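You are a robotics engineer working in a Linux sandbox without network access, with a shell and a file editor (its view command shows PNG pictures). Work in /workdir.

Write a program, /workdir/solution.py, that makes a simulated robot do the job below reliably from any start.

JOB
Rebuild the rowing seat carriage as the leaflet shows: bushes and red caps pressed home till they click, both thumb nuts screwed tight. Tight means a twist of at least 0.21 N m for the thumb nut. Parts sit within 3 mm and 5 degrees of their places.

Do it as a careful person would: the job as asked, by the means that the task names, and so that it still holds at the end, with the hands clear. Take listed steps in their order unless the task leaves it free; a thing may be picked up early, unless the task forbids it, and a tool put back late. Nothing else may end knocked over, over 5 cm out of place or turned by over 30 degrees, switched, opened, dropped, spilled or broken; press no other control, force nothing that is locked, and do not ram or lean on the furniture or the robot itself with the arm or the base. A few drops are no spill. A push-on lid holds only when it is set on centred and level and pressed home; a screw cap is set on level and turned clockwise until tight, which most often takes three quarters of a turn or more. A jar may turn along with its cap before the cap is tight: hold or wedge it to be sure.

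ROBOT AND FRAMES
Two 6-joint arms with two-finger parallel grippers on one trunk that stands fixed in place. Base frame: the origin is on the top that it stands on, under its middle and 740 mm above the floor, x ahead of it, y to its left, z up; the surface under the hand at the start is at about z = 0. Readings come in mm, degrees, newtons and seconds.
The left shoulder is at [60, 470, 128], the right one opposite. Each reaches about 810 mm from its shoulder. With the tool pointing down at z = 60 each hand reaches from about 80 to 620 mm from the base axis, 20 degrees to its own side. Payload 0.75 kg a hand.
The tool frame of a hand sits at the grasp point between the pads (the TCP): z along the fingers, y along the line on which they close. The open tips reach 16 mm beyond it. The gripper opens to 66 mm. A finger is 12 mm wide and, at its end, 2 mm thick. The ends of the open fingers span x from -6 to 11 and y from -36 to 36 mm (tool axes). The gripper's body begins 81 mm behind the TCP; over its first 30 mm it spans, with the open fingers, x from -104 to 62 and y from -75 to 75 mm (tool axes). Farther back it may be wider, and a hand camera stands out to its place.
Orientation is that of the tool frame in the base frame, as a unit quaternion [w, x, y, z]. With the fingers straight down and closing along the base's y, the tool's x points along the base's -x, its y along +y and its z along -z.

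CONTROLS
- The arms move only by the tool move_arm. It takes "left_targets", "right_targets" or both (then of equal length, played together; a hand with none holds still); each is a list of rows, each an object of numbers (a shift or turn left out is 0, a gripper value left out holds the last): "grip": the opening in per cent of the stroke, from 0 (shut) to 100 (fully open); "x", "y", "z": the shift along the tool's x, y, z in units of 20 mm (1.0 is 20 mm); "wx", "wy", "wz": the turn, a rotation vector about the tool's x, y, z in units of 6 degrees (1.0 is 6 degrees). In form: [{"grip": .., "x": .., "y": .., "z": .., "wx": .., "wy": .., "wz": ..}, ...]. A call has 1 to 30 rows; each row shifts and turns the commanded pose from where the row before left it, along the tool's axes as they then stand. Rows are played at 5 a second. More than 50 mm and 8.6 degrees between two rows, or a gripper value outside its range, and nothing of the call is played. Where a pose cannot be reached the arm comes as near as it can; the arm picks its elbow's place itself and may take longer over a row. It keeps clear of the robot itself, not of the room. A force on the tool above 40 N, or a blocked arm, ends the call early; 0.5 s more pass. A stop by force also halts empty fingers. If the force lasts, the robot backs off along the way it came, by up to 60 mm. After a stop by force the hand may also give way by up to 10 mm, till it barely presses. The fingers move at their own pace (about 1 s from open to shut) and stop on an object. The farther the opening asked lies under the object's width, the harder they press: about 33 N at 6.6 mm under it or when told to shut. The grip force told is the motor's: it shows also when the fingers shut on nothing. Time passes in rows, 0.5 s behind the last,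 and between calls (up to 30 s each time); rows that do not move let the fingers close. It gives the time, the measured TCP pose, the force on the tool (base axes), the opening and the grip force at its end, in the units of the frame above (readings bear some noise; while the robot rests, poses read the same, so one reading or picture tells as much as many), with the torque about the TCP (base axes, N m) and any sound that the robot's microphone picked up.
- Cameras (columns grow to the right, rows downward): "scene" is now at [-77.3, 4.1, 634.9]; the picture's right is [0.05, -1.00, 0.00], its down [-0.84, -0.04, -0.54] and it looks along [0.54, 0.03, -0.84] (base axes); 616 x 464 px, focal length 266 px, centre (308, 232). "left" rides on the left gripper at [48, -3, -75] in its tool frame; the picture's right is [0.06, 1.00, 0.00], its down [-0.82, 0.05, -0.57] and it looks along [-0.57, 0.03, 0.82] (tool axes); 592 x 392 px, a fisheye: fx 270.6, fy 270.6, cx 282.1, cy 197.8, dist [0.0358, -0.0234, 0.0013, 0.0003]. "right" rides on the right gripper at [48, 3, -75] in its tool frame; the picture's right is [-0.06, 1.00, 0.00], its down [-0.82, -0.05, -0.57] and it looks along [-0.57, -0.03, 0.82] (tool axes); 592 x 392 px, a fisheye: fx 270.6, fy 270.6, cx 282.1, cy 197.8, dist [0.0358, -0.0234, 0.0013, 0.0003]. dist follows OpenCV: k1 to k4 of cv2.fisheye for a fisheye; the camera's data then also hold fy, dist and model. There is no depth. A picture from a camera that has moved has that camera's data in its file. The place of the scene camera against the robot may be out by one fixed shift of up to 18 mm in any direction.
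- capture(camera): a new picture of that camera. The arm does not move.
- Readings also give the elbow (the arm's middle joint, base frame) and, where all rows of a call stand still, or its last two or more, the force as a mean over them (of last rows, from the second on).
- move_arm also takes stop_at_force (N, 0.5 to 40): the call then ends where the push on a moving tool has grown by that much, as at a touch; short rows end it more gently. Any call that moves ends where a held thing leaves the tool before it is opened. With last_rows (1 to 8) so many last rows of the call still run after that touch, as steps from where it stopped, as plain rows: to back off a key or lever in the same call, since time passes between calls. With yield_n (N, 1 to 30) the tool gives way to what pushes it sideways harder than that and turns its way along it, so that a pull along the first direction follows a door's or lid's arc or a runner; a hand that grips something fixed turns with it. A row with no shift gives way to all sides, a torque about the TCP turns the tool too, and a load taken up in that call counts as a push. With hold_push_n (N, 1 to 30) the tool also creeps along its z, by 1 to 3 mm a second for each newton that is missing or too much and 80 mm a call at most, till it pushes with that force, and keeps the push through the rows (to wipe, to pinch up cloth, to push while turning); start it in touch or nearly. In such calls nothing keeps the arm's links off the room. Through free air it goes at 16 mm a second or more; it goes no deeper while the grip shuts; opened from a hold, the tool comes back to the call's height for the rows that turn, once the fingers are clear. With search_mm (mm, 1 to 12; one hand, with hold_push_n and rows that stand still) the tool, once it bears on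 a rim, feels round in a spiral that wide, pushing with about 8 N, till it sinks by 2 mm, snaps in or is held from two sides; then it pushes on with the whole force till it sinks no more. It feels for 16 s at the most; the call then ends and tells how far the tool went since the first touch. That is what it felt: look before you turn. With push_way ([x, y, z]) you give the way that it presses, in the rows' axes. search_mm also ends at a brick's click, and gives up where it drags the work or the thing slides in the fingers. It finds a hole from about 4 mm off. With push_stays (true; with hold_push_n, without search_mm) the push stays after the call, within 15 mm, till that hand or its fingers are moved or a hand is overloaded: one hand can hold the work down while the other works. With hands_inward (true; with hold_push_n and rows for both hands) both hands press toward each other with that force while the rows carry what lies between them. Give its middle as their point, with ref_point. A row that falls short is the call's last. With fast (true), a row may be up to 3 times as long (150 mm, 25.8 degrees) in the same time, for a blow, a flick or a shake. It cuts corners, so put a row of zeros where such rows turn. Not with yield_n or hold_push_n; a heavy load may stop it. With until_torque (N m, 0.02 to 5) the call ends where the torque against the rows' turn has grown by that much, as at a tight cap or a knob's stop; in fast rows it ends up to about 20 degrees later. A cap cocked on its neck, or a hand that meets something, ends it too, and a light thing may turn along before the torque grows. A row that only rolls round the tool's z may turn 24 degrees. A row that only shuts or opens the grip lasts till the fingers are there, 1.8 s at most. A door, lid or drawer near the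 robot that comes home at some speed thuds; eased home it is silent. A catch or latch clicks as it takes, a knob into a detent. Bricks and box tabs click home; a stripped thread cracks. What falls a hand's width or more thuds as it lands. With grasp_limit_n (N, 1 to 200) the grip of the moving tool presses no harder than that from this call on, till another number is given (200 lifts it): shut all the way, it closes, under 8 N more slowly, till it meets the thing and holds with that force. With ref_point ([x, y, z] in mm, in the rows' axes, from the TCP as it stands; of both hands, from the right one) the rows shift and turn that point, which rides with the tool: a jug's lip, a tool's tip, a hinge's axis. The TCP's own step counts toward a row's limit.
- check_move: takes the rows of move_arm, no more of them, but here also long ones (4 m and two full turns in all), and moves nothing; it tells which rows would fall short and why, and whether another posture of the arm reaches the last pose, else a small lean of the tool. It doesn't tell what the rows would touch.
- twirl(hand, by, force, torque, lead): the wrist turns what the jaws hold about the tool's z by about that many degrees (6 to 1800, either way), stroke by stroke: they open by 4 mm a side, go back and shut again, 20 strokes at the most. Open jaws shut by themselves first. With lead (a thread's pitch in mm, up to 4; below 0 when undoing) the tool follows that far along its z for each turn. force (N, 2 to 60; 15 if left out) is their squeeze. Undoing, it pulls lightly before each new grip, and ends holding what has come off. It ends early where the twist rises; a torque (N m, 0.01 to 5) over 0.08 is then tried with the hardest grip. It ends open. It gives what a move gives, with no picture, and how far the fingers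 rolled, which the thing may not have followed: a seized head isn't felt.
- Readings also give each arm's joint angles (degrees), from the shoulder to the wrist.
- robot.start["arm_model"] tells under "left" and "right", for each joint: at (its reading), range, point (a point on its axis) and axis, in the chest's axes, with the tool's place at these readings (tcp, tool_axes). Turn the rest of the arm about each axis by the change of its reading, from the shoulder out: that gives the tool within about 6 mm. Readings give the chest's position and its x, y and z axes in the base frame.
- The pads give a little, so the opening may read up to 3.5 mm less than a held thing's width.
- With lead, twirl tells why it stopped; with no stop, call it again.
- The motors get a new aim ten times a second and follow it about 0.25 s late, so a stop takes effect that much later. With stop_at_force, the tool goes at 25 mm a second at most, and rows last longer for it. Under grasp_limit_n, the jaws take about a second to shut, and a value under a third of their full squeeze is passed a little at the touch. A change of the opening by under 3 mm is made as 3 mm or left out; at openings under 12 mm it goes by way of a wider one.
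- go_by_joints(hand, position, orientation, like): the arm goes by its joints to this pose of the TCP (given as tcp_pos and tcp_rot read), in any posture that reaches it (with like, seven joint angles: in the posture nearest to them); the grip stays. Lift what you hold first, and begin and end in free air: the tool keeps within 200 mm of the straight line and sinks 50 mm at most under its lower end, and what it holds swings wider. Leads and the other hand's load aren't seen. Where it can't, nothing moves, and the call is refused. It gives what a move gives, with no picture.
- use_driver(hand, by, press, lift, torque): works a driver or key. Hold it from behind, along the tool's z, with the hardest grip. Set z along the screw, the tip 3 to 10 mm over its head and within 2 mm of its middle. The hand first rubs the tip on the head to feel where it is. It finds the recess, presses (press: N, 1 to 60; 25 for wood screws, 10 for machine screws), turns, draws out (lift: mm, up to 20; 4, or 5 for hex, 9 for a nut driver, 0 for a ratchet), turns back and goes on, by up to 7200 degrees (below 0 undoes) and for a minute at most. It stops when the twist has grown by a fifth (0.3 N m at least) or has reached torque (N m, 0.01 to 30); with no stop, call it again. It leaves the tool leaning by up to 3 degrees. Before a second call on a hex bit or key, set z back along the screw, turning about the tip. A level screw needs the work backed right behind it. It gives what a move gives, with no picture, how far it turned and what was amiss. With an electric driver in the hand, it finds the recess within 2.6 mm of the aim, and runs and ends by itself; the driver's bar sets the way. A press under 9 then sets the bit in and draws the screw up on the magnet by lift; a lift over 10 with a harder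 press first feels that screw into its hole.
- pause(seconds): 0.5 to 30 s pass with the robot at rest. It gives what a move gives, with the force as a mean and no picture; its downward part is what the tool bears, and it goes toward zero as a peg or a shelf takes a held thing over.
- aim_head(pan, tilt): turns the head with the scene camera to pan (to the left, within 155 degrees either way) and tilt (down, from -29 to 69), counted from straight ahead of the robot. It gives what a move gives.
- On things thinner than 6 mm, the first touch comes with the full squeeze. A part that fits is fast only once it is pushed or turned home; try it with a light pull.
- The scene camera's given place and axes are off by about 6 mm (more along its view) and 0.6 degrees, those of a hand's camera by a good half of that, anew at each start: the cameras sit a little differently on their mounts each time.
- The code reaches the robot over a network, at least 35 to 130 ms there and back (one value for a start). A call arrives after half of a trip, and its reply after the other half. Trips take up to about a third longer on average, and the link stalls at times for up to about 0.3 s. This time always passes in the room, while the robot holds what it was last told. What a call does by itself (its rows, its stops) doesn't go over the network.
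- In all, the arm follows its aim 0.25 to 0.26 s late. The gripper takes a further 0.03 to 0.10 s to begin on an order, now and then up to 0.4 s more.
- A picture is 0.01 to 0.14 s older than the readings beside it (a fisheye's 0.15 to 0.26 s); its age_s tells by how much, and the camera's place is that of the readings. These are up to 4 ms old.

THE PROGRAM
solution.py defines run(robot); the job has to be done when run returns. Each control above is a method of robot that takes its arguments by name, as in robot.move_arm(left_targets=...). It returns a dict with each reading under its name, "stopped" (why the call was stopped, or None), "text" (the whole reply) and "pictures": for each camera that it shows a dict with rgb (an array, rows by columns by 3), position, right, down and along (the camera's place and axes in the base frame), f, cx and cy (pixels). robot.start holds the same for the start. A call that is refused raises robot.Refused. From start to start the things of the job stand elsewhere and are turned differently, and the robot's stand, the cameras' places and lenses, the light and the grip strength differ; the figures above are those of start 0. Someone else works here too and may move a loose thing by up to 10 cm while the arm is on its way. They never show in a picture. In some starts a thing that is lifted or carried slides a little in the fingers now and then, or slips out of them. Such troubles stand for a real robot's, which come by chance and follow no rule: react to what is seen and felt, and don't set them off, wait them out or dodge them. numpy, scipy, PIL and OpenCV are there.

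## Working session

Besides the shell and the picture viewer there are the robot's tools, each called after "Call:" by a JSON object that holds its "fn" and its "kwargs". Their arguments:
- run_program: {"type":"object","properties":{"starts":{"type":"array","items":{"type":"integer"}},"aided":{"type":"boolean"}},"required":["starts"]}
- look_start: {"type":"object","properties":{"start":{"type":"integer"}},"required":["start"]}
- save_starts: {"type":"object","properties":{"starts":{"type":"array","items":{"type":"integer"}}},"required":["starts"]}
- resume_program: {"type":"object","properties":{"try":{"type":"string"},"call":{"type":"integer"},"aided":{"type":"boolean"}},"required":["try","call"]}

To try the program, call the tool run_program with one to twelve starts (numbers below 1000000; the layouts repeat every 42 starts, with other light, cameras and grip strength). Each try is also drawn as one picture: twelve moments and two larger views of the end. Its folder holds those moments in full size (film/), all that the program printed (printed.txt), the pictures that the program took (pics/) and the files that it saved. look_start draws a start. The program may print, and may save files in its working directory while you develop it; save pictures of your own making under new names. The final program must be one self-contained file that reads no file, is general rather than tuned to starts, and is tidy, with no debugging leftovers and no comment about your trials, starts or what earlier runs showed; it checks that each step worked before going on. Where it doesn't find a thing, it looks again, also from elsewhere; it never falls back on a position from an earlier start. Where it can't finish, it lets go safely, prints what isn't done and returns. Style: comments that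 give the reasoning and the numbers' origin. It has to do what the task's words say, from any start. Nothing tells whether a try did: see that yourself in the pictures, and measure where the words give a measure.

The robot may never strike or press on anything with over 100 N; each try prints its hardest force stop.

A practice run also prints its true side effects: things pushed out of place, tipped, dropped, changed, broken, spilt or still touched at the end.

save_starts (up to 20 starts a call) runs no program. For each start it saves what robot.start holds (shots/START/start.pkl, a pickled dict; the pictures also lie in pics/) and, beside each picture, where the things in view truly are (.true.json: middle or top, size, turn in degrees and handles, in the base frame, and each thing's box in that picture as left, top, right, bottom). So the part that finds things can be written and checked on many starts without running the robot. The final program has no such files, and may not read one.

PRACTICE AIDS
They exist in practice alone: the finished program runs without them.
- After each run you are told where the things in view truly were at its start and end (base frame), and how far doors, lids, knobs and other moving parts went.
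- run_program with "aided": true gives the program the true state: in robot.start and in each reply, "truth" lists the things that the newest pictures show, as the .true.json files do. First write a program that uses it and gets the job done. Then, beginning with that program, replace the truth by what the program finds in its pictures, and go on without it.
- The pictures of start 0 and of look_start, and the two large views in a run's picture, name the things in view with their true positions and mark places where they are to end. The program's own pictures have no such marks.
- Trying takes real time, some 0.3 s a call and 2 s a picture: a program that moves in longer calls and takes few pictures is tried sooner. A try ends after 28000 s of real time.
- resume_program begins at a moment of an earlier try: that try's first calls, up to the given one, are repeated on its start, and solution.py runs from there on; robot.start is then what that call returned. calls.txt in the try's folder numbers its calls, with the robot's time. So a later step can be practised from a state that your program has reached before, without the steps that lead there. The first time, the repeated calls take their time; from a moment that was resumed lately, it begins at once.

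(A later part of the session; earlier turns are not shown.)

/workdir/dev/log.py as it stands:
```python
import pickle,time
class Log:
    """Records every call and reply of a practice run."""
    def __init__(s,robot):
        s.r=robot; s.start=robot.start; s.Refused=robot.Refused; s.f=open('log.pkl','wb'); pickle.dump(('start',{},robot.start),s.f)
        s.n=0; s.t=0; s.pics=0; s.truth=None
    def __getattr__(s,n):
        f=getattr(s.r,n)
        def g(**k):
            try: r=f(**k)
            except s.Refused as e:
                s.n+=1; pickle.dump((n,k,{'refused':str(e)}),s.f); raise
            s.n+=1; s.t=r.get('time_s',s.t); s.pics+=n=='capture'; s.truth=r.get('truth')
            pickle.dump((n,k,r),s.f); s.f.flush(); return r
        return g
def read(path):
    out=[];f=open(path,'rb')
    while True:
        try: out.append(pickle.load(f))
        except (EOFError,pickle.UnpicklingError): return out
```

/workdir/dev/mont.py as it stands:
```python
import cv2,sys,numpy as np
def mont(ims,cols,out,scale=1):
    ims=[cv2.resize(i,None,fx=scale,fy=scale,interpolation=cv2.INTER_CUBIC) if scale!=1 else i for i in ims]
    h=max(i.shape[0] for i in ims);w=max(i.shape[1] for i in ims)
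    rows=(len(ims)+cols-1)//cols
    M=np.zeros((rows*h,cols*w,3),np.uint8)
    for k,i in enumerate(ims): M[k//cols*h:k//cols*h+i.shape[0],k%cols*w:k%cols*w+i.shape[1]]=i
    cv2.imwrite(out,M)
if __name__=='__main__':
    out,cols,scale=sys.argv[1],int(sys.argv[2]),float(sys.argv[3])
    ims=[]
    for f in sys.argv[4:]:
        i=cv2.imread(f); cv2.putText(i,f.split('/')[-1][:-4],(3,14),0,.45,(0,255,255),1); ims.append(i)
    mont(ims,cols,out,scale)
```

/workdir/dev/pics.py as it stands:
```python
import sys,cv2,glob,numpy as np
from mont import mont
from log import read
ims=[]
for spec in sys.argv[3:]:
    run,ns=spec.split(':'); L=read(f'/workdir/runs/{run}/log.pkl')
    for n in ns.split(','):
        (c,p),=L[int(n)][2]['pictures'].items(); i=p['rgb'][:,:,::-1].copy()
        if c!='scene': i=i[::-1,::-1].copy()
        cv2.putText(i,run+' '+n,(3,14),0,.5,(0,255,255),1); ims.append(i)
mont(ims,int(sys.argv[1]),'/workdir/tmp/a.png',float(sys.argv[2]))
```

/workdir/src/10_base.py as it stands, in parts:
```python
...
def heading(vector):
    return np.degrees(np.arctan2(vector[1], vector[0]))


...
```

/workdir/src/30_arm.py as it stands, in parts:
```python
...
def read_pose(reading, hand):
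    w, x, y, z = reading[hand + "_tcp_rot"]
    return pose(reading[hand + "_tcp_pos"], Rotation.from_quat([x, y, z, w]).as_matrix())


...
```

View /workdir/runs/020_start17/film.png

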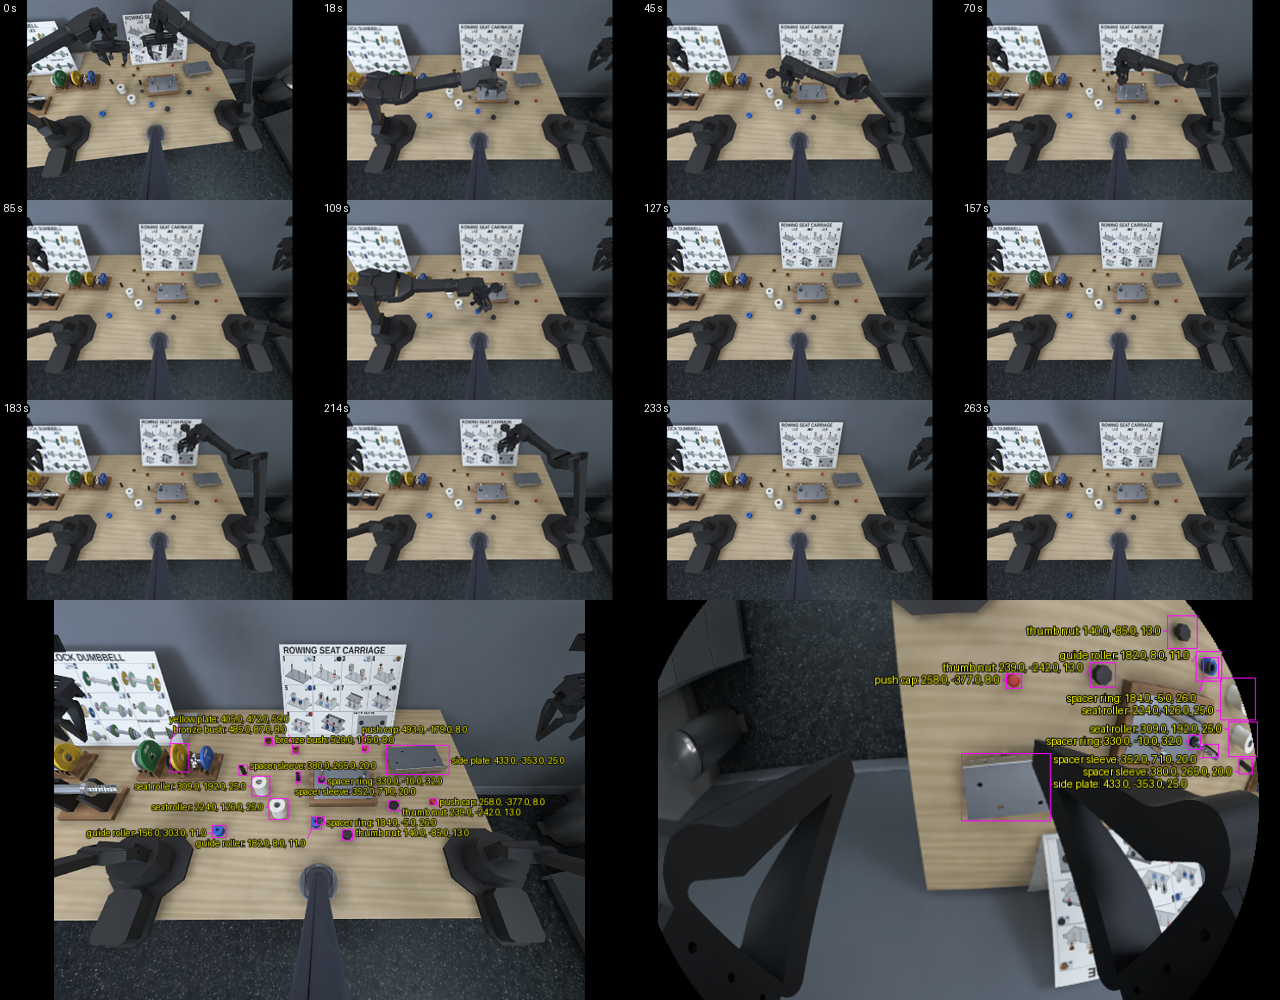

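```bash
cd /workdir; grep -E "loose|sees" runs/020_start17/notes.txt | head -6 | cut -c1-700; cd dev; cat > stops.py <<'EOF'
import sys
from replay import *
for run in sys.argv[1:]:
    L=read(f'/workdir/runs/{run}/log.pkl')
    for i,(n,k,r) in enumerate(L):
        if 'text' not in r: continue
        s=(r['stopped'] or '') if 'stopped' in r else ''
        own=[l for l in r['text'].splitlines() if 'out of reach' in l]
        if own or 'limit' in s or 'blocked' in s or 'left the' in s:
            h='left' if 'left_targets' in k or k.get('hand')=='left' else 'right'
            T=read_pose(r,h); print(run,i,h,T[:3,3].round(),'yaw',heading(-T[:3,0]).round(),'z',T[:3,2],r[h+'_force'],r[h+'_joint angles'],(own[0][62:190] if own else s[11:80]))
EOF
python3 stops.py 020_start17 020_start16 020_start15 020_start18 020_start10 | cut -c1-330
```

```text
[4 p1 t5] loose push cap [ 268. -377.] 0 0.99; push cap [ 502. -177.] 0 0.99; spacer sleeve [386. 266.] 0 0.98; spacer ring [296.  65.] 0 0.98; bronze bush [534. 195.] 0 0.97; spacer sleeve [358.  72.] 0 0.97; thumb nut [ 247. -241.] 0 0.96; thumb nut [147. -85.] 0 0.96; spacer ring [438. 119.] 0 0.95; bronze bush [490.  87.] 0 0.91; guide roller [162. 304.] 0 0.87; seat roller [315. 194.] 0 0.85; seat roller [232. 126.] 0 0.83; guide roller [190.   9.] 0 0.83; guide roller [479. 419.] 0 0.63; side plate [ 452. -352.] 0 1.00;
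[18 p7 t39] loose push cap [ 490. -175.] 0 0.99; push cap [ 257. -374.] 0 0.99; spacer sleeve [376. 266.] 0 0.99; spacer ring [286.  66.] 0 0.97; spacer sleeve [349.  73.] 0 0.97; bronze bush [523. 196.] 0 0.97; thumb nut [ 237. -238.] 0 0.96; thumb nut [138. -82.] 0 0.95; spacer ring [428. 120.] 0 0.95; bronze bush [480.  88.] 0 0.91; guide roller [154. 306.] 0 0.86; seat roller [306. 195.] 0 0.84; guide roller [182.  10.] 0 0.83; seat roller [222. 128.] 0 0.83; guide roller [470. 420.] 0 0.63; side plate [ 440. -352.] 0 1.00;
[20 p8 t45]    sees spacer ring [285.5  68.    4. ] 0 0.99; guide roller [179.2  12.   11. ] 0 0.52; spacer ring [349.   78.5   4. ] 0 0.42;
[47 p14 t92]    sees spacer ring [428.8 122.5   4. ] 0 1.00; bronze bush [524.8 200.    8. ] 0 0.99; bronze bush [480.8  91.2   8. ] 0 0.98; spacer sleeve [348.8  74.5  20. ] 0 0.85;
[64 p18 t118]    sees guide roller [180.8   9.5  11. ] 0 0.64;
[68 p19 t127] loose push cap [ 258. -374.] 0 0.99; spacer sleeve [376. 266.] 0 0.98; push cap [ 491. -174.] 0 0.98; bronze bush [524. 197.] 0 0.97; spacer sleeve [350.  74.] 0 0.97; thumb nut [ 238. -238.] 0 0.95; thumb nut [138. -82.] 0 0.95; bronze bush [480.  88.] 0 0.93; guide roller [154. 306.] 0 0.87; seat roller [306. 195.] 0 0.84; seat roller [223. 128.] 0 0.83; spacer ring [194.  -3.] 0 0.75; guide roller [470. 421.] 0 0.63; side plate [ 440. -352.] 0 1.00;
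020_start17 65 right [ 595. -181.  120.] yaw 25.0 z [ 0.29  0.21 -0.94] [-2.3, 0.4, 3.3] [27.3, 40.2, 0.0, 52.0, 3.4, 67.5, 0.7] row 18 (right hand): the force on the tool passed its limit at 50 N (
020_start17 71 right [ 600. -174.  126.] yaw 26.0 z [ 0.3   0.22 -0.93] [-2.8, -1.0, 3.9] [27.7, 41.1, 0.0, 49.6, 3.3, 67.9, 0.2] row 18 (right hand): the force on the tool passed its limit at 40 N (
020_start17 77 right [ 600. -173.  127.] yaw 26.0 z [ 0.3   0.22 -0.93] [-2.9, 0.6, 0.7] [27.8, 41.3, 0.0, 49.0, 3.2, 68.2, 0.7] row 18 (right hand): the force on the tool passed its limit at 49 N (
020_start17 83 right [ 599. -174.  125.] yaw 25.0 z [ 0.3   0.22 -0.93] [-2.2, -0.1, 3.7] [27.8, 41.2, 0.0, 49.4, 3.2, 68.0, 1.3] row 18 (right hand): the force on the tool passed its limit at 53 N (
020_start17 89 right [ 600. -176.  127.] yaw 25.0 z [ 0.3   0.22 -0.93] [-2.3, 1.2, 5.9] [27.6, 41.1, 0.0, 49.4, 3.3, 68.0, 1.1] row 18 (right hand): the force on the tool passed its limit at 54 N (
020_start17 95 right [ 600. -175.  126.] yaw 25.0 z [ 0.3   0.22 -0.93] [-2.2, 0.4, 0.0] [27.6, 40.9, 0.0, 49.9, 3.7, 67.6, 0.9] row 19 (right hand): the force on the tool passed its limit at 57 N (
020_start17 101 right [ 600. -175.  127.] yaw 25.0 z [ 0.3   0.22 -0.93] [-1.4, -0.4, 5.0] [27.5, 41.1, 0.0, 49.5, 3.6, 68.0, 0.7] row 18 (right hand): the force on the tool passed its limit at 51 N (
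020_start17 107 right [ 600. -175.  126.] yaw 25.0 z [ 0.3   0.22 -0.93] [-2.6, 0.0, 4.1] [27.7, 41.1, 0.0, 49.6, 3.2, 68.0, 0.8] row 18 (right hand): the force on the tool passed its limit at 52 N (
020_start17 113 right [ 599. -172.  126.] yaw 26.0 z [ 0.29  0.21 -0.93] [-1.5, 0.6, 4.7] [27.9, 41.8, 0.0, 48.3, 3.3, 68.9, 0.8] row 18 (right hand): the force on the tool passed its limit at 50 N (
020_start17 119 right [ 600. -174.  126.] yaw 25.0 z [ 0.3   0.22 -0.93] [-3.0, -0.4, 1.4] [27.8, 41.1, 0.0, 49.6, 3.3, 67.8, 0.9] row 19 (right hand): the arm was blocked (hand on something outside);
020_start16 112 left [542. 631. 156.] yaw 18.0 z [ 0.11  0.05 -0.99] [1.2, 0.2, 3.4] [-18.2, 26.1, 0.0, 67.3, -0.7, 79.9, -0.3] row 15 (left hand): the force on the tool passed its limit at 42 N (t
020_start16 208 left [546. 674. 138.] yaw 86.0 z [ 0.08 -0.37 -0.92] [-7.2, -1.3, 1.2] [-30.6, 42.7, 0.0, 44.6, 21.6, 99.7, 59.3] row 7 (left hand): the arm was blocked (hand on something outside); t
020_start16 404 left [522. 629. 101.] yaw 95.0 z [ 0.05 -0.6  -0.8 ] [-3.9, 0.3, 5.4] [-31.6, 39.7, 0.0, 62.0, 32.6, 96.2, 61.4] row 11 (left hand): the force on the tool passed its limit at 57 N (t
020_start15 220 right [ 330. -194.  106.] yaw 88.0 z [ 0.    0.03 -1.  ] [0.1, -0.7, 4.1] [45.2, 8.4, 0.0, 103.3, 1.0, 67.1, -42.8] row 9 (right hand): the force on the tool passed its limit at 44 N (t
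020_start15 437 right [ 141. -367.   76.] yaw 42.0 z [-0.    0.02 -1.  ] [-0.2, 0.9, 0.6] [50.3, -39.7, 0.0, 153.5, 0.9, 65.6, 7.7]  3 (row 3: the arm would meet the robot's body; short by 8.0 mm and 0.0 degrees)
020_start15 443 right [ 139. -366.  100.] yaw 88.0 z [-0.    0.03 -1.  ] [-0.1, 0.9, 0.4] [51.3, -42.7, 0.0, 149.9, 1.1, 71.7, -37.1]  1 (row 1: the arm would meet the robot's body; short by 6.0 mm and 1.0 degrees)
020_start15 449 right [ 139. -366.  102.] yaw -3.0 z [-0.    0.02 -1.  ] [1.4, 0.4, 1.2] [51.3, -42.8, 0.0, 149.7, 1.1, 72.1, 53.5]  1 (row 1: the arm would meet the robot's body; short by 5.0 mm and 0.0 degrees)
020_start15 455 right [ 139. -365.  101.] yaw 132.0 z [-0.    0.02 -1.  ] [0.1, 0.0, 0.3] [51.8, -42.4, 0.0, 149.6, 0.8, 71.9, -80.9]  1 (row 1: the arm would meet the robot's body; short by 6.0 mm and 1.0 degrees)
020_start15 461 right [ 140. -366.  101.] yaw -47.0 z [-0.    0.02 -1.  ] [1.2, 0.1, 0.9] [51.3, -42.5, 0.0, 149.6, 1.0, 71.9, 98.3]  1 (row 1: the arm would meet the robot's body; short by 6.0 mm and 0.0 degrees)
020_start15 467 right [ 139. -366.  101.] yaw 178.0 z [-0.    0.02 -1.  ] [0.2, 2.5, 1.1] [51.5, -42.5, 0.0, 149.7, 0.8, 71.9, -126.5]  1 (row 1: the arm would meet the robot's body; short by 5.0 mm and 1.0 degrees)
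020_start15 473 right [ 142. -367.   84.] yaw -93.0 z [-0.    0.02 -1.  ] [-1.1, 1.4, 1.1] [50.3, -40.5, 0.0, 152.3, 0.9, 67.4, 142.6]  3 (row 3: the arm would meet the robot's body; short by 14.0 mm and 0.0 degrees)
020_start15 578 right [280. -94. 111.] yaw -46.0 z [-0.02  0.05 -1.  ] [-0.3, -2.0, 0.2] [58.6, 16.8, 0.0, 90.2, 2.6, 71.5, 103.8]  1 (row 1: the arm can't take that pose from this posture; short by 0.0 mm and 3.0 degrees)
020_start18 246 right [ 331. -142.  105.] yaw 92.0 z [ 0.03  0.01 -1.  ] [-0.5, -1.2, 2.3] [50.9, 15.2, 0.0, 93.7, -1.1, 69.6, -40.8] row 10 (right hand): the force on the tool passed its limit at 42 N (
020_start18 584 right [ 279. -109.  110.] yaw 54.0 z [ 0.02 -0.01 -1.  ] [-0.8, -1.1, -0.5] [59.5, 15.2, 0.0, 92.7, -1.5, 71.9, 6.3]  1 (row 1: the arm can't take that pose from this posture; short by 0.0 mm and 3.0 degrees)
020_start10 208 left [445.  74. 190.] yaw -47.0 z [ 0.02 -0.02 -1.  ] [-2.2, 2.2, -0.8] [45.8, 50.7, 0.0, 16.2, 0.0, 111.3, -1.0] 1 (row 1: the arm is stretched; short by 26.0 mm and 2.0 degrees)
020_start10 252 right [ 331. -202.  106.] yaw 90.0 z [-0.01 -0.02 -1.  ] [-0.9, 0.0, 3.6] [44.9, 9.0, 0.0, 102.4, -0.3, 69.7, -45.3] row 10 (right hand): the force on the tool passed its limit at 45 N (
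```

```bash
cd /workdir; sed -n '/STEP 3 /,/p50 /p' runs/020_start16/notes.txt | grep -vE "settle|other end" | cut -c1-230 | head -40; grep -m2 loose runs/020_start16/notes.txt | tail -1 | cut -c1-800; echo; sed -n '/STEP 3 /,/p66 /p' runs/020_start19/notes.txt | grep -vE "settle|other end"| cut -c1-230 | head -70
```

```text
[102 p28 t174] STEP 3 seat roller
[102 p28 t174] candidate seat roller 3.17 left [-12.  121.5  24.9] [0. 0. 1.] 0.81 -131.71 0
[105 p29 t183]    sees
[105 p29 t183] candidate seat roller 32.18 left [569.5 497.5  24.9] [0. 0. 1.] 0.41 3.10 0
[107 p30 t190]    sees
[107 p30 t190] candidate seat roller 33.00 left [369.5 585.5  24.9] [0. 0. 1.] 0.36 20.49 0
[109 p31 t193]    sees
[111 p32 t196] loose push cap [ 172. -238.] 0 0.99; push cap [ 365. -202.] 0 0.98; spacer sleeve [238. 167.] 0 0.96; spacer sleeve [169. 186.] 0 0.93; thumb nut [  73. -274.] 0 0.92; guide roller [281. 261.] 0 0.86; thumb nut [ 39
[111 p32 t196] candidate seat roller 32.38 left [532.8 636.8  24.9] [0. 0. 1.] 0.41 19.45 0
[112 p32 t200] TROUBLE stopped in row 15 (left hand): the force on the tool passed its limit at 42 N (the readings are from after the stop); the commanded pose is now the measured one
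[115 p33 t205] loose push cap [ 172. -238.] 0 0.99; push cap [ 365. -202.] 0 0.98; spacer sleeve [238. 167.] 0 0.96; spacer sleeve [169. 186.] 0 0.93; thumb nut [  73. -274.] 0 0.92; guide roller [281. 261.] 0 0.86; bronze bush [4
[115 p33 t205] candidate seat roller 3.16 left [-13.5 121.5  24.9] [0. 0. 1.] 0.80 -131.94 0
[117 p34 t211]    sees
[117 p34 t211] candidate seat roller 33.06 left [369.5 584.8  24.9] [0. 0. 1.] 0.36 20.37 0
[119 p35 t217]    sees
[119 p35 t217] candidate seat roller 33.00 left [465.5  96.8  24.9] [0. 0. 1.] 0.39 -42.64 0
[121 p36 t222]    sees bronze bush [469.5 195.2   8. ] 0 0.99;
[123 p37 t226] loose push cap [ 172. -238.] 0 0.99; push cap [ 365. -202.] 0 0.98; spacer sleeve [238. 167.] 0 0.96; spacer sleeve [169. 186.] 0 0.93; thumb nut [  73. -274.] 0 0.92; bronze bush [466. 197.] 0 0.86; thumb nut [ 39.
[123 p37 t226] candidate seat roller 27.55 right [ 443.  -293.5   24.9] [0. 0. 1.] 0.43 39.77 0
[125 p38 t231]    sees push cap [ 363.2 -200.8    8. ] 0 0.97; spacer sleeve [ 425.5 -338.5   20. ] 0 0.36;
[125 p38 t231] candidate seat roller 33.00 left [413.5  83.2  24.9] [0. 0. 1.] 0.39 -47.58 0
[128 p39 t239]    sees bronze bush [468.8 196.    8. ] 0 0.93;
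[128 p39 t239] candidate seat roller 45.16 left [-12.8 121.5  24.9] [0. 0. 1.] 0.80 -131.83 0
[131 p40 t245]    sees
[131 p40 t245] candidate seat roller 75.06 left [369.5 584.8  24.9] [0. 0. 1.] 0.36 20.37 0
[133 p41 t252]    sees
[135 p42 t255] loose push cap [ 172. -238.] 0 0.99; push cap [ 365. -202.] 0 0.98; spacer sleeve [238. 167.] 0 0.96; spacer sleeve [169. 186.] 0 0.93; thumb nut [  73. -274.] 0 0.92; guide roller [281. 261.] 0 0.86; thumb nut [ 39
[135 p42 t255] candidate seat roller 22.72 right [ 224.  -188.    52.8] [1. 0. 0.] 0.55 0.00 -40
[137 p43 t260]    sees seat roller [ 292.8 -192.8   52.8] 90 0.58; seat roller [ 240.  -172.    52.8] 90 0.53; seat roller [240.  -96.   52.8] 90 0.44; seat roller [ 420.8 -214.5   24.8] 90 0.40; seat roller [-13.5 121.5  24.9] 0 
[137 p43 t260] candidate seat roller 9.35 right [ 292.8 -192.8   52.8] [0. 1. 0.] 0.58 270.00 48
[139 p44 t265]    near 0.28 [-1.7 -4.3 -0.1 -1.9  0.8 -1.5]
[139 p44 t265] candidate seat roller 9.95 right [ 240.  -172.    52.8] [0. 1. 0.] 0.53 90.00 -24
[141 p45 t272]    near 0.38 [-9.6 -8.3  5.1 -5.7  1.6  2.1]
[141 p45 t272] candidate seat roller 12.13 right [240.  -96.   52.8] [0. 1. 0.] 0.44 90.00 24
[143 p46 t275]    near 0.15 [-1.6  0.2  0.3 -0.6 -1.  -2.1]
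[143 p46 t275] candidate seat roller 27.31 right [ 292.8 -192.8   52.8] [0. 1. 0.] 0.58 270.00 48
[145 p47 t282]    sees push cap [ 365.5 -205.5    8. ] 0 0.87; seat roller [ 289.5 -168.8   52.8] 90 0.47; seat roller [ 240.  -172.    52.8] 90 0.53; seat roller [240.  -96.   52.8] 90 0.44; seat roller [-13.5 121.5  24.9] 0 0.80
[145 p47 t282] candidate seat roller 4.20 right [ 289.5 -168.8   52.8] [1. 0. 0.] 0.47 0.00 -40
[147 p48 t287]    near 0.53 [ 60.    2.7  -3.8  12.1  -0.7 178.6]
[147 p48 t287] candidate seat roller 9.33 right [ 300.  -165.6   52.3] [-1.   0.   0.1] 0.47 358.99 -40
[18 p7 t41] loose push cap [ 174. -238.] 0 0.99; push cap [ 366. -201.] 0 0.97; spacer sleeve [238. 167.] 0 0.97; spacer ring [419. 181.] 0 0.95; spacer sleeve [170. 186.] 0 0.93; thumb nut [  74. -273.] 0 0.91; spacer ring [350.  -2.] 0 0.89; seat roller [ 234. -298.] 0 0.89; thumb nut [ 42. -87.] 0 0.87; bronze bush [467. 198.] 0 0.86; guide roller [282. 262.] 0 0.85; guide roller [227.  64.] 0 0.83; seat roller [-12. 122.] 0 0.81; bronze bush [74. 68.] 0 0.67; spacer ring [ 366. -594.] 0 0.60; spacer ring [ 595. -590.] 0 0.58; guide roller [411. 368.] 0 0.58; thumb nut [ 529. -586.] 0 0.54; spacer sleeve [ 490. -590.] 0 0.54; spacer ring [ 290. -489.] 0 0.51; side plate [ 360. -424.] 0 1.00;

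[130 p34 t234] STEP 3 seat roller
[130 p34 t234] candidate seat roller 31.94 left [133.5 288.   24.9] [0. 0. 1.] 0.41 -68.07 0
[133 p35 t243]    sees seat roller [132.8 288.8  24.9] 0 0.86;
[133 p35 t243] candidate seat roller -2.99 left [132.8 288.8  24.9] [0. 0. 1.] 0.86 -68.20 0
[135 p36 t245]    near 0.77 [ 0.7 -0.3 -1.1  0.  -0.1  0. ]
[137 p36 t249]    reach [-0.5  0.7  0.9] [-1.3 -0.2  0.2] [-0.1, -0.2, 1.5] 
[138 p36 t251]    grip 46.80 33.30 [0.3, -0.9, 3.2]
[140 p37 t252]    load seat roller 0.79 [ 1.6  0.  43.1] [  1.2   0.  -57.3] 46.80
[140 p37 t252] hand over 0.07 (array([200.,  60.,   0.]), 300)
[142 p38 t255]    load seat roller 0.79 [ 1.6  0.  43.2] [  1.1   0.1 -57.3] 46.80
[143 p38 t257]    reach [ -0.1   0.6 -28.4] [-0.5 -0.   0.3] [-0.4, 1.7, -1.1] stopp
[144 p38 t258]    reach [ -0.9  -0.2 -28.1] [-1.   0.1  0.3] [0.8, 0.1, -1.4] stopp
[146 p38 t261] candidate seat roller 0.01 right [200.9  59.8  24.9] [0. 0. 1.] 2.00 75.13 0
[150 p39 t272]    sees guide roller [187.2  86.2  11. ] 0 0.61;
[150 p39 t272] candidate seat roller 41.60 left [564.  107.2  24.9] [0. 0. 1.] 0.46 -50.76 24
[153 p40 t282]    sees
[153 p40 t282] candidate seat roller 56.01 left [641.5 542.2  24.9] [0. 0. 1.] 0.43 7.08 12
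[155 p41 t288]    sees
[157 p42 t292] loose push cap [ 353. -402.] 0 0.99; spacer sleeve [490. 195.] 0 0.99; thumb nut [ 216. -371.] 0 0.98; spacer sleeve [463. -75.] 0 0.96; bronze bush [ 475. -135.] 0 0.95; bronze bush [308. 234.] 0 0.95; thumb nut [ 
[157 p42 t292] candidate seat roller 35.11 right [ 559.2 -274.2   24.9] [0. 0. 1.] 0.36 6.41 24
[159 p43 t297]    sees bronze bush [ 477.8 -130.5    8. ] 0 0.64;
[161 p44 t302] loose push cap [ 353. -402.] 0 0.99; spacer sleeve [490. 195.] 0 0.99; thumb nut [ 216. -371.] 0 0.98; spacer sleeve [463. -75.] 0 0.97; bronze bush [ 476. -136.] 0 0.96; bronze bush [308. 234.] 0 0.95; thumb nut [ 
[161 p44 t302] candidate seat roller -9.17 right [ 274.5 -140.8   52.8] [0. 1. 0.] 0.71 90.00 -40
[163 p45 t307]    sees seat roller [ 326.5 -123.2   52.8] 90 0.60; seat roller [296.8 -33.5  52.8] 90 0.59; seat roller [184.8  14.5  24.8] 90 0.77; seat roller [276.  -11.2  52.8] 90 0.64; seat roller [ 548.8 -141.8   24.8] 90 0.
[163 p45 t307] candidate seat roller 9.71 left [184.8  14.5  24.8] [0. 1. 0.] 0.77 90.00 -40
[166 p46 t317]    sees guide roller [188.   89.5  11. ] 0 0.87; seat roller [186.5  16.   24.8] 90 0.77; seat roller [289.5 -12.   52.8] 90 0.60; seat roller [ 326.5 -123.2   52.8] 90 0.60; seat roller [ 548.8 -141.8   24.8] 90 0.
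[166 p46 t317] candidate seat roller 3.52 left [186.5  16.   24.8] [0. 1. 0.] 0.77 90.00 -40
[168 p47 t319]    near 0.82 [  -0.9   49.    -2.7   -2.7   -1.1 -178.4]
[168 p47 t319] candidate seat roller 0.96 right [186.2  15.3  22.4] [ 0. -1.  0.] 0.77 -88.46 -40
[171 p48 t328]    near 0.56 [   1.3  -47.1   -4.4    1.3   15.5 -178.2]
[171 p48 t328] candidate seat roller 3.68 left [185.6  17.4  22.2] [-0.   1.   0.2] 0.77 92.84 -40
[174 p49 t338]    near 0.61 [ 0.4 -2.9  3.7 -9.6 -2.6 -1.5]
[177 p49 t345]    reach [-0.5 -0.8  0.7] [ 0.7 -1.1  0.1] [1.1, 3.0, 1.5] 
[178 p49 t347]    grip 45.60 33.30 [0.6, 2.2, 0.8]
[180 p50 t348]    load seat roller 0.81 [22.7 -0.1 26.3] [-43.2   0.3 -37.6] 45.60
[180 p50 t348] hand over 1.13 (array([140., -40.,   0.]), 240)
[183 p51 t356]    load seat roller 0.81 [22.8 -0.1 26.5] [-43.6   0.4 -37.2] 45.60
[184 p51 t358]    reach [-2.   4.3 -9.3] [-0.4 -0.1 -0.1] [-0.5, -1.3, 3.0] stopp
[186 p51 t361] candidate seat roller 0.02 right [142.  -44.5  24.8] [0. 0. 1.] 2.00 79.11 0
[190 p52 t372]    sees seat roller [141.8 -44.8  24.9] 0 0.81; seat roller [269.8 -94.5  52.8] 90 0.60; seat roller [289.5 -12.   52.8] 90 0.60; seat roller [ 326.5 -123.2   52.8] 90 0.60; seat roller [ 548.8 -141.8   24.8] 90 0.5
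[190 p52 t372] candidate seat roller -5.99 right [141.8 -44.8  24.9] [0. 0. 1.] 0.81 79.14 0
[192 p53 t374]    near 0.76 [   0.6    2.1   45.9 -180.     0.    -0.3]
[192 p53 t374] candidate seat roller 9.41 right [142.4 -42.7  21. ] [ 0.  0. -1.] 0.81 34.10 -40
[194 p54 t377]    near 0.80 [-1.2 -0.9 -0.9 -0.2 -0.  -0. ]
[198 p54 t385]    reach [-0.2 -1.6 -1. ] [ 0.4 -1.8 -0.1] [2.2, 5.0, -1.3] 
[199 p54 t386]    grip 46.40 32.90 [2.0, 4.9, -0.3]
[201 p55 t388]    load seat roller 0.91 [14.3  0.5 -0.7] [-37.9  -0.5  43. ] 46.40
[201 p55 t388] hand over 6.31 (array([  20., -160.,    0.]), 30)
[203 p56 t393]    load seat roller 0.81 [14.3  0.6 -0.7] [-37.9  -0.4  42.9] 46.40
[204 p56 t396]    reach [ 0.9  0.8 -3. ] [ 1.7 -0.3 -1.6] [-0.1, -0.1, 1.4] stopp
[206 p56 t398] candidate seat roller 5.82 right [  18.8 -160.3   24.8] [0.9 0.5 0. ] 2.00 31.14 -40
[209 p57 t404]    sees thumb nut [ 135.2 -157.8   12.5] 0 0.73; seat roller [  16.  -160.    24.9] 0 0.40; seat roller [269.8 -94.5  52.8] 90 0.60; seat roller [289.5 -12.   52.8] 90 0.60; seat roller [ 326.5 -123.2   52.8] 90 0.6
[209 p57 t404] candidate seat roller -5.92 right [  16.  -160.    24.9] [0. 0. 1.] 0.40 98.12 0
[211 p58 t408]    near 0.12 [-3.1 -5.5  2.6 -0.1  0.2 -0. ]
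[211 p58 t408] candidate seat roller 25.72 right [269.8 -94.5  52.8] [0. 1. 0.] 0.60 90.00 -24
[213 p59 t413]    sees seat roller [ 286.5 -136.    52.8] 90 0.63; seat roller [296.  -36.   52.8] 90 0.60; seat roller [  16.  -160.    24.9] 0 0.40; seat roller [ 326.5 -123.2   52.8] 90 0.60; seat roller [ 548.8 -141.8   24.8] 
[213 p59 t413] candidate seat roller 0.30 right [ 286.5 -136.    52.8] [1. 0. 0.] 0.63 0.00 -40
[215 p60 t418]    near 0.04 [ 0.1  1.7  1.2  0.3  1.2 -5.1]
[215 p60 t418] candidate seat roller 13.27 right [ 286.5 -136.    52.8] [1. 0. 0.] 0.63 0.00 -40
[217 p61 t419]    sees seat roller [ 354.2 -148.    52.8] 90 0.67; seat roller [298.5 -49.5  52.8] 90 0.39; seat roller [ 286.5 -136.    52.8] 90 0.63; seat roller [  16.  -160.    24.9] 0 0.40; seat roller [ 326.5 -123.2   52.8] 
[217 p61 t419] candidate seat roller -0.27 right [ 354.2 -148.    52.8] [1. 0. 0.] 0.67 0.00 -40
[219 p62 t422]    near 0.58 [ 5.5  0.2  4.   0.2 10.4 -2.2]
[221 p62 t427]    reach [-0.9  1.4  1.4] [ 0.  -1.8  0.1] [3.8, 2.3, -1.1] 
[222 p62 t429]    grip 0.00 26.00 [2.0, 1.3, -0.5]
[223 p62 t430] TROUBLE the fingers missed the seat roller
[226 p63 t436] loose push cap [ 353. -402.] 0 0.99; spacer sleeve [490. 195.] 0 0.99; thumb nut [ 216. -371.] 0 0.98; spacer sleeve [463. -75.] 0 0.97; bronze bush [ 475. -136.] 0 0.96; bronze bush [308. 234.] 0 0.95; thumb nut [ 
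[226 p63 t436] candidate seat roller -9.17 right [ 274.5 -140.8   52.8] [0. 1. 0.] 0.72 90.00 -40
[228 p64 t442]    sees seat roller [288.  -64.8  52.8] 90 0.60; seat roller [ 287.2 -114.5   52.8] 90 0.52; seat roller [ 337.5 -129.5   52.8] 90 0.39; seat roller [  12.  -158.5   24.8] 90 0.81; seat roller [276.  -11.2  52.8] 90
[228 p64 t442] candidate seat roller 5.75 right [  12.  -158.5   24.8] [0.9 0.5 0. ] 0.81 30.00 -40
[230 p65 t445]    sees thumb nut [ 136.  -157.8   12.5] 0 0.71; seat roller [  19.3 -169.5   24.8] 90 0.42; seat roller [288.  -64.8  52.8] 90 0.60; seat roller [ 287.2 -114.5   52.8] 90 0.52; seat roller [ 337.5 -129.5   52.8] 90
```

View /workdir/runs/020_start19/film.png

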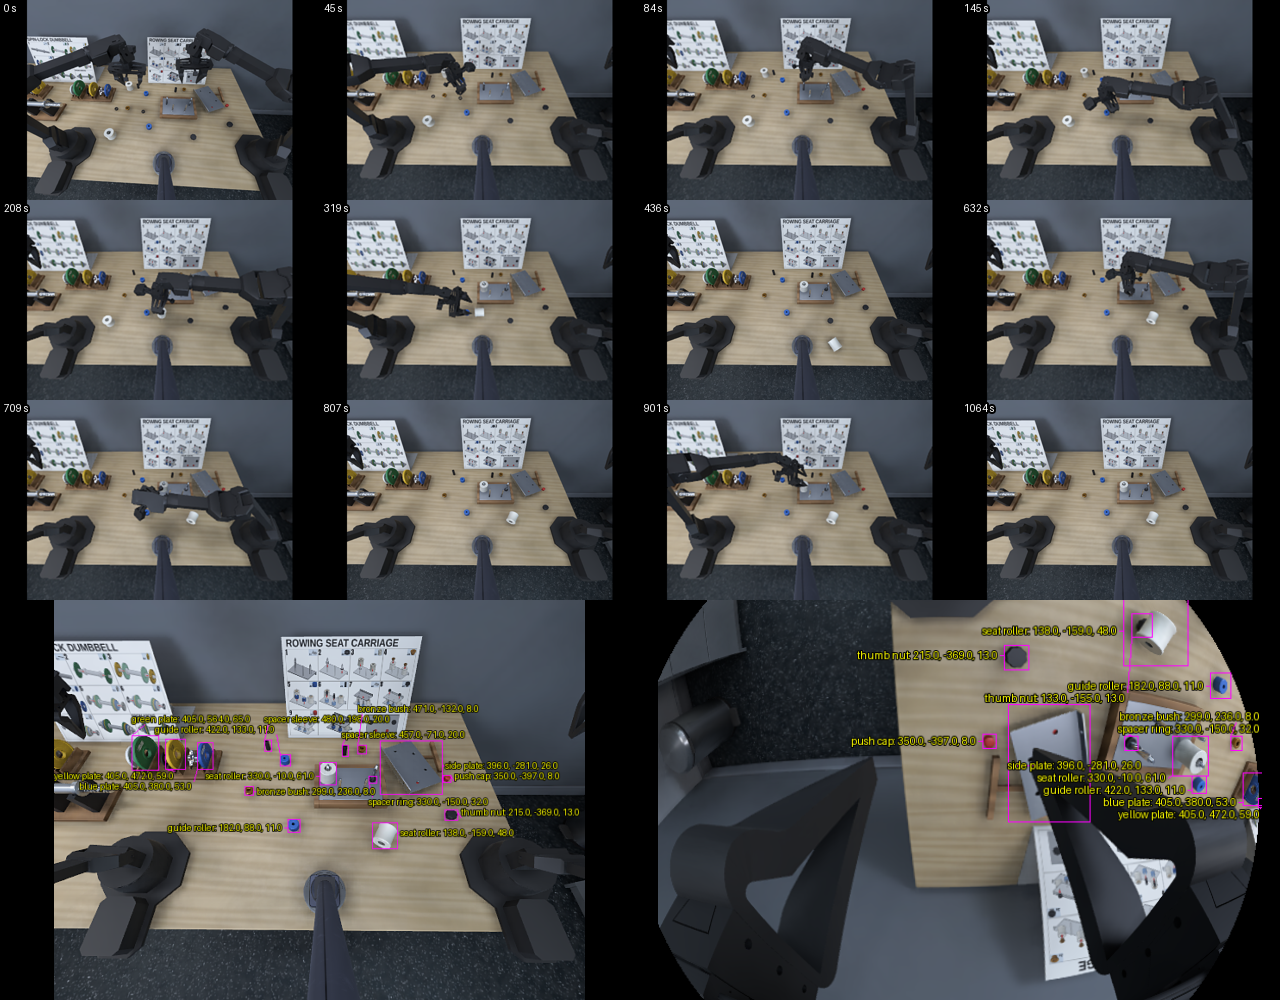

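```bash
cd /workdir/dev; cat > tr.py <<'EOF'
import sys
from log import read
# tr.py RUN NAME: true track of the things of that name, whenever it changes
L=read(f'/workdir/runs/{sys.argv[1]}/log.pkl'); last=None; seen=set()
lo,hi=(int(a) for a in sys.argv[3:5]) if len(sys.argv)>3 else (0,1e9)
for i,(n,k,r) in enumerate(L):
    T=r.get('truth')
    if not T or not lo<=i<=hi: continue
    T=T if isinstance(T,list) else T
    if i==0 and len(sys.argv)>5: print(T)
    def things(T):
        if isinstance(T,dict): return [t for v in T.values() for t in things(v)] if 'name' not in T else [T]
        if isinstance(T,list): return [t for v in T for t in things(v)]
        return []
    for t in things(T):
        if sys.argv[2] in t['name']:
            key=(tuple(round(c/4) for c in t['centre']),round(t['tilt']/10))
            if key not in seen: seen.add(key); print(i,n,t['name'],t['centre'],'tilt',t['tilt'],'yaw',t['yaw'],t['foot_top_z'])
EOF
python3 stops.py 020_start11 020_start12 020_start13 | cut -c1-250; python3 tr.py 020_start13 "side plate"; sed -n '/STEP 10 /,/p116 /p' ../runs/020_start13/notes.txt | cut -c1-200
```

```text
020_start11 109 right [141.  70.  77.] yaw 82.0 z [ 0.04  0.02 -1.  ] [-0.2, -0.1, -1.7] [82.2, 41.6, 0.0, 55.5, -1.9, 81.7, 1.0] row 1 (right hand): the held thing left the tool; the commanded pose 
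020_start11 127 left [153.  24.  94.] yaw -86.0 z [-0.04 -0.01 -1.  ] [-0.6, -0.7, -0.2] [77.1, 22.2, 0.0, 85.0, 2.6, 72.8, -10.0] row 12 (left hand): the held thing left the tool; the commanded pose 
020_start11 209 right [ 169. -123.  124.] yaw 93.0 z [ 0.02 -0.02 -1.  ] [-1.7, -1.6, -1.5] [73.4, 4.4, 0.0, 104.9, -1.6, 71.3, -19.6] row 5 (right hand): the held thing left the tool; the commanded pose 
020_start11 387 left [354. 348.  95.] yaw -25.0 z [ 0.03  0.01 -1.  ] [-2.2, 2.6, -1.2] [23.2, -2.6, 0.0, 119.5, -1.2, 61.7, -1.1] row 7 (left hand): the arm was blocked (hand on something outside); t
020_start11 538 right [361. -46. 146.] yaw 99.0 z [ 0.01 -0.01 -1.  ] [0.5, 0.1, -1.4] [54.8, 35.0, 0.0, 53.9, -0.8, 91.4, -44.0] row 13 (right hand): the held thing left the tool; the commanded pose
020_start11 637 left [200. 636.  93.] yaw 97.0 z [ 0.13 -0.6  -0.79] [0.1, -2.0, 4.7] [-68.2, 1.3, 0.0, 124.9, 20.0, 87.3, 22.9] row 15 (left hand): the force on the tool passed its limit at 40 N (t
020_start11 643 left [385. 523. 109.] yaw 66.0 z [-0.16 -0.6  -0.79] [0.6, 1.8, 2.7] [-25.8, 13.9, 0.0, 103.6, 27.9, 89.7, 35.2] row 10 (left hand): the force on the tool passed its limit at 47 N (t
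020_start11 651 left [248. 603.  90.] yaw 179.0 z [ 0.69  0.06 -0.72] [2.9, -9.9, 27.7] [-67.2, -32.1, 0.0, 158.7, 57.5, 46.6, 74.2] 27 (row 27: the arm would meet the robot's body; short by 3.0 mm and 0.0 degrees)
020_start11 657 left [358. 548. 118.] yaw 116.0 z [ 0.45 -0.54 -0.71] [-1.0, -1.5, 3.2] [-41.9, -4.9, 0.0, 130.2, 50.1, 67.3, 52.2] row 5 (left hand): the force on the tool passed its limit at 42 N (th
020_start11 663 left [368. 528. 107.] yaw 69.0 z [-0.14 -0.63 -0.76] [0.0, -0.1, 7.4] [-28.6, 12.3, 0.0, 107.4, 28.8, 89.5, 34.7] row 10 (left hand): the force on the tool passed its limit at 47 N (t
020_start11 669 left [370. 528. 108.] yaw 69.0 z [-0.15 -0.63 -0.76] [-0.8, 0.0, 5.8] [-28.4, 12.7, 0.0, 106.7, 28.8, 89.9, 34.8] row 10 (left hand): the force on the tool passed its limit at 47 N (t
020_start11 675 left [356. 550. 119.] yaw 115.0 z [ 0.47 -0.54 -0.7 ] [-1.4, -1.7, 2.6] [-42.6, -5.4, 0.0, 130.7, 50.5, 67.1, 51.3] row 5 (left hand): the force on the tool passed its limit at 46 N (th
020_start11 681 left [354. 547. 108.] yaw 80.0 z [ 0.02 -0.68 -0.74] [-0.7, 1.9, 6.5] [-36.2, 8.9, 0.0, 113.3, 34.2, 86.1, 35.8] row 8 (left hand): the force on the tool passed its limit at 45 N (th
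020_start11 701 left [207. 636. 113.] yaw 120.0 z [ 0.49 -0.44 -0.75] [-26.5, -8.4, 11.7] [-79.1, -8.7, 0.0, 133.6, 35.1, 81.6, 31.7] row 6 (left hand): the force on the tool passed its limit at 49 N (th
020_start11 709 left [368. 530. 108.] yaw 70.0 z [-0.12 -0.61 -0.78] [1.3, 0.4, 5.7] [-28.7, 11.1, 0.0, 108.1, 28.7, 87.8, 35.0] row 10 (left hand): the force on the tool passed its limit at 54 N (t
020_start12 141 left [405. 404.  59.] yaw -88.0 z [ 0.03 -0.   -1.  ] [-1.1, -0.5, 7.6] [11.0, 6.2, 0.0, 116.3, -0.3, 55.5, -77.0] row 4 (left hand): the force on the tool passed its limit at 42 N (th
020_start12 142 left [403. 404.  76.] yaw -88.0 z [ 0.05 -0.   -1.  ] [1.6, 0.3, -1.1] [11.0, 3.6, 0.0, 116.1, -0.3, 57.4, -76.9] row 3 (left hand): the held thing left the tool; the commanded pose i
020_start12 565 right [ 366. -220.  115.] yaw -38.0 z [-0.01 -0.01 -1.  ] [0.3, 0.5, -1.9] [39.2, 10.6, 0.0, 98.3, -0.1, 71.8, 76.7] row 6 (right hand): the held thing left the tool; the commanded pose 
020_start12 640 left [170. 565. 107.] yaw -33.0 z [-0.42  0.43 -0.8 ] [-0.2, -0.4, 1.0] [-2.3, -22.2, 0.0, 145.0, -27.0, 84.8, -29.1] 4 (row 4: the arm would meet the robot's body; short by 9.0 mm and 1.0 degrees)
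0 start side plate [377.0, -300.0, 24.0] tilt 7 yaw -16.0 [0.0, 48.0]
400 move_arm side plate [378.0, -297.0, 31.0] tilt 12 yaw -15.0 [3.0, 59.0]
401 move_arm side plate [377.0, -299.0, 28.0] tilt 7 yaw -17.0 [7.0, 49.0]
402 move_arm side plate [376.0, -299.0, 67.0] tilt 2 yaw -16.0 [52.0, 82.0]
404 move_arm side plate [238.0, -77.0, 135.0] tilt 1 yaw -90.0 [122.0, 148.0]
406 move_arm side plate [319.0, -82.0, 131.0] tilt 0 yaw -90.0 [120.0, 142.0]
408 move_arm side plate [319.0, -79.0, 116.0] tilt 1 yaw -91.0 [104.0, 129.0]
409 move_arm side plate [319.0, -83.0, 119.0] tilt 1 yaw -91.0 [106.0, 131.0]
410 move_arm side plate [319.0, -79.0, 118.0] tilt 2 yaw -91.0 [104.0, 132.0]
414 move_arm side plate [321.0, -80.0, 113.0] tilt 6 yaw -90.0 [96.0, 131.0]
416 move_arm side plate [327.0, -80.0, 115.0] tilt 31 yaw -90.0 [75.0, 155.0]
[393 p97 t695] STEP 10 side plate
[395 p98 t697]    plate 0.94 [ 376.2 -301.9   23.5] [-5.7 -2.1 57. ] 73.98
[395 p98 t697]    sees seat roller [ 263.2 -149.5   52.8] 90 0.55; seat roller [532.8 -33.   24.8] 90 0.64; seat roller [ 531.2 -139.2   24.8] 90 0.58; seat roller [536.  104.8  24.8] 90 0.53; seat ro
[395 p98 t697] candidate plate 0.27 -90 0
[397 p99 t700]    near 0.70 [-0.  -0.6 -4.  -2.5  1.1 -0.3]
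[398 p99 t702]    settle [ 0.4 -1.7 -1.6] [-0.9 -0.4 -0.5]
[399 p99 t703]    settle [ 1.2 -0.1 -0.7] [-0.3 -0.8  0. ]
[400 p99 t706]    reach [-0.2 -1.5 -1.7] [ 0.4 -0.8  0.2] [-1.9, 0.6, 5.1] 
[401 p99 t707]    grip 4.50 32.30 [-1.4, -0.4, 11.9]
[403 p100 t708]    load side plate 0.61 [  3.3 -58.7  21.8] [ -2.1  -0.4 -57.3] 3.60
[405 p101 t713]    load side plate 0.85 [  3.3 -58.9  22. ] [ -2.   -0.7 -57.3] 3.60
[405 p101 t713]    frame right 1.00 34 [ 0.2 -0.   0.  -0.  -0.   0.1]
[406 p101 t716]    settle [0.4 1.5 1.3] [ 0.7  0.  -0.4]
[407 p102 t716]    load side plate 0.74 [  3.4 -58.9  22.1] [ -1.9  -0.7 -57.3] 3.60
[408 p102 t718]    settle [ 0.1 -2.   5. ] [ 0.5 -0.2  0.2]
[409 p102 t720]    settle [0.3 2.3 2.6] [1.1 0.1 0.1]
[410 p102 t721]    settle [ 0.5 -2.   3.6] [0.  0.2 0.1]
[411 p102 t722]    settle [-0.7  1.8  0.4] [ 0.5  0.7 -0.3]
[412 p102 t723]    settle [-0.1 -1.6  0.7] [-0.2  0.6  0.2]
[413 p102 t724]    settle [0.8 1.9 0.1] [ 0.3  0.3 -0.4]
[414 p102 t727]    reach [-1. -1. -9.] [ 0.1 -0.1  0.1] [-1.5, -4.9, 8.2] 
[415 p102 t728]    reach [-1.1 -1.2 -5.1] [ 0.4 -1.   0. ] [0.6, -2.5, 11.0] 
[415 p102 t728] TROUBLE the side plate has slipped from the fingers
[417 p103 t730]    check 0.40 [ 6.6  0.1 -4.6  0.7 -2.1 -0.2]
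[419 p104 t734]    check 0.35 [  2.    0.1 -13.    0.3   0.3   0.1]
[421 p105 t737]    check 0.39 [  3.5  -0.1 -13.2   0.4  -2.4   0.1]
[423 p106 t741] loose thumb nut [ 171. -348.] 0 1.00; push cap [ 138. -241.] 0 0.98; push cap [ 305. -353.] 0 0.98; thumb nut [ 186. -204.] 0 0.97; side plate [ 392. -588.] 0 1.00;
[425 p107 t745]    sees side plate [ 392. -588.   20.] 0 1.00;
[427 p108 t749]    plate 0.28 [ 384.6 -601.2   12.9] [-4.1  1.3 57.1] 88.80
[429 p109 t752] loose thumb nut [ 171. -348.] 0 1.00; push cap [ 138. -242.] 0 0.98; push cap [ 305. -353.] 0 0.98; thumb nut [ 186. -204.] 0 0.97; side plate [ 392. -588.] 0 1.00;
[431 p110 t756]    plate 0.15 [ 390.9 -587.7   22.7] [-3.6  1.4 57.2] -89.08
[433 p111 t759] loose thumb nut [ 171. -348.] 0 1.00; push cap [ 138. -242.] 0 0.98; push cap [ 305. -353.] 0 0.98; thumb nut [ 186. -204.] 0 0.97; side plate [ 392. -588.] 0 1.00;
[435 p112 t763]    plate 0.47 [ 387.  -592.4   42.6] [ -3.2 -22.9  52.4] 91.27
[437 p113 t767] loose thumb nut [ 171. -348.] 0 1.00; push cap [ 138. -242.] 0 0.98; push cap [ 305. -353.] 0 0.98; thumb nut [ 186. -204.] 0 0.97; side plate [ 392. -588.] 0 1.00;
[439 p114 t772]    plate 0.28 [ 392.7 -589.2   26.5] [-1.8  3.5 57.2] -90.90
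[441 p115 t777] loose thumb nut [ 171. -348.] 0 1.00; push cap [ 138. -242.] 0 0.98; push cap [ 305. -353.] 0 0.98; thumb nut [ 186. -204.] 0 0.97; side plate [ 392. -588.] 0 1.00;
[441 p115 t777] TROUBLE the side plate is not found
[442 p116 t777] loose thumb nut [ 171. -348.] 0 1.00; push cap [ 138. -241.] 0 0.98; push cap [ 305. -353.] 0 0.98; thumb nut [ 186. -204.] 0 0.97; side plate [ 392. -588.] 0 1.00;
```

```bash
cd /workdir/dev; python3 - <<'EOF'
from log import read
L=read('/workdir/runs/020_start13/log.pkl')
print([i for i in range(400,430) if L[i][0]=='capture'])
L=read('/workdir/runs/020_start16/log.pkl')
print([i for i in range(100,108) if L[i][0]=='capture'])
EOF
python3 pics.py 2 1 020_start16:105 020_start13:409,411,424 2>&1 | tail -1
```

```text
[403, 405, 407, 417, 419, 421, 423, 425, 427, 429]
[102, 105, 107]
ValueError: not enough values to unpack (expected 1, got 0)
```

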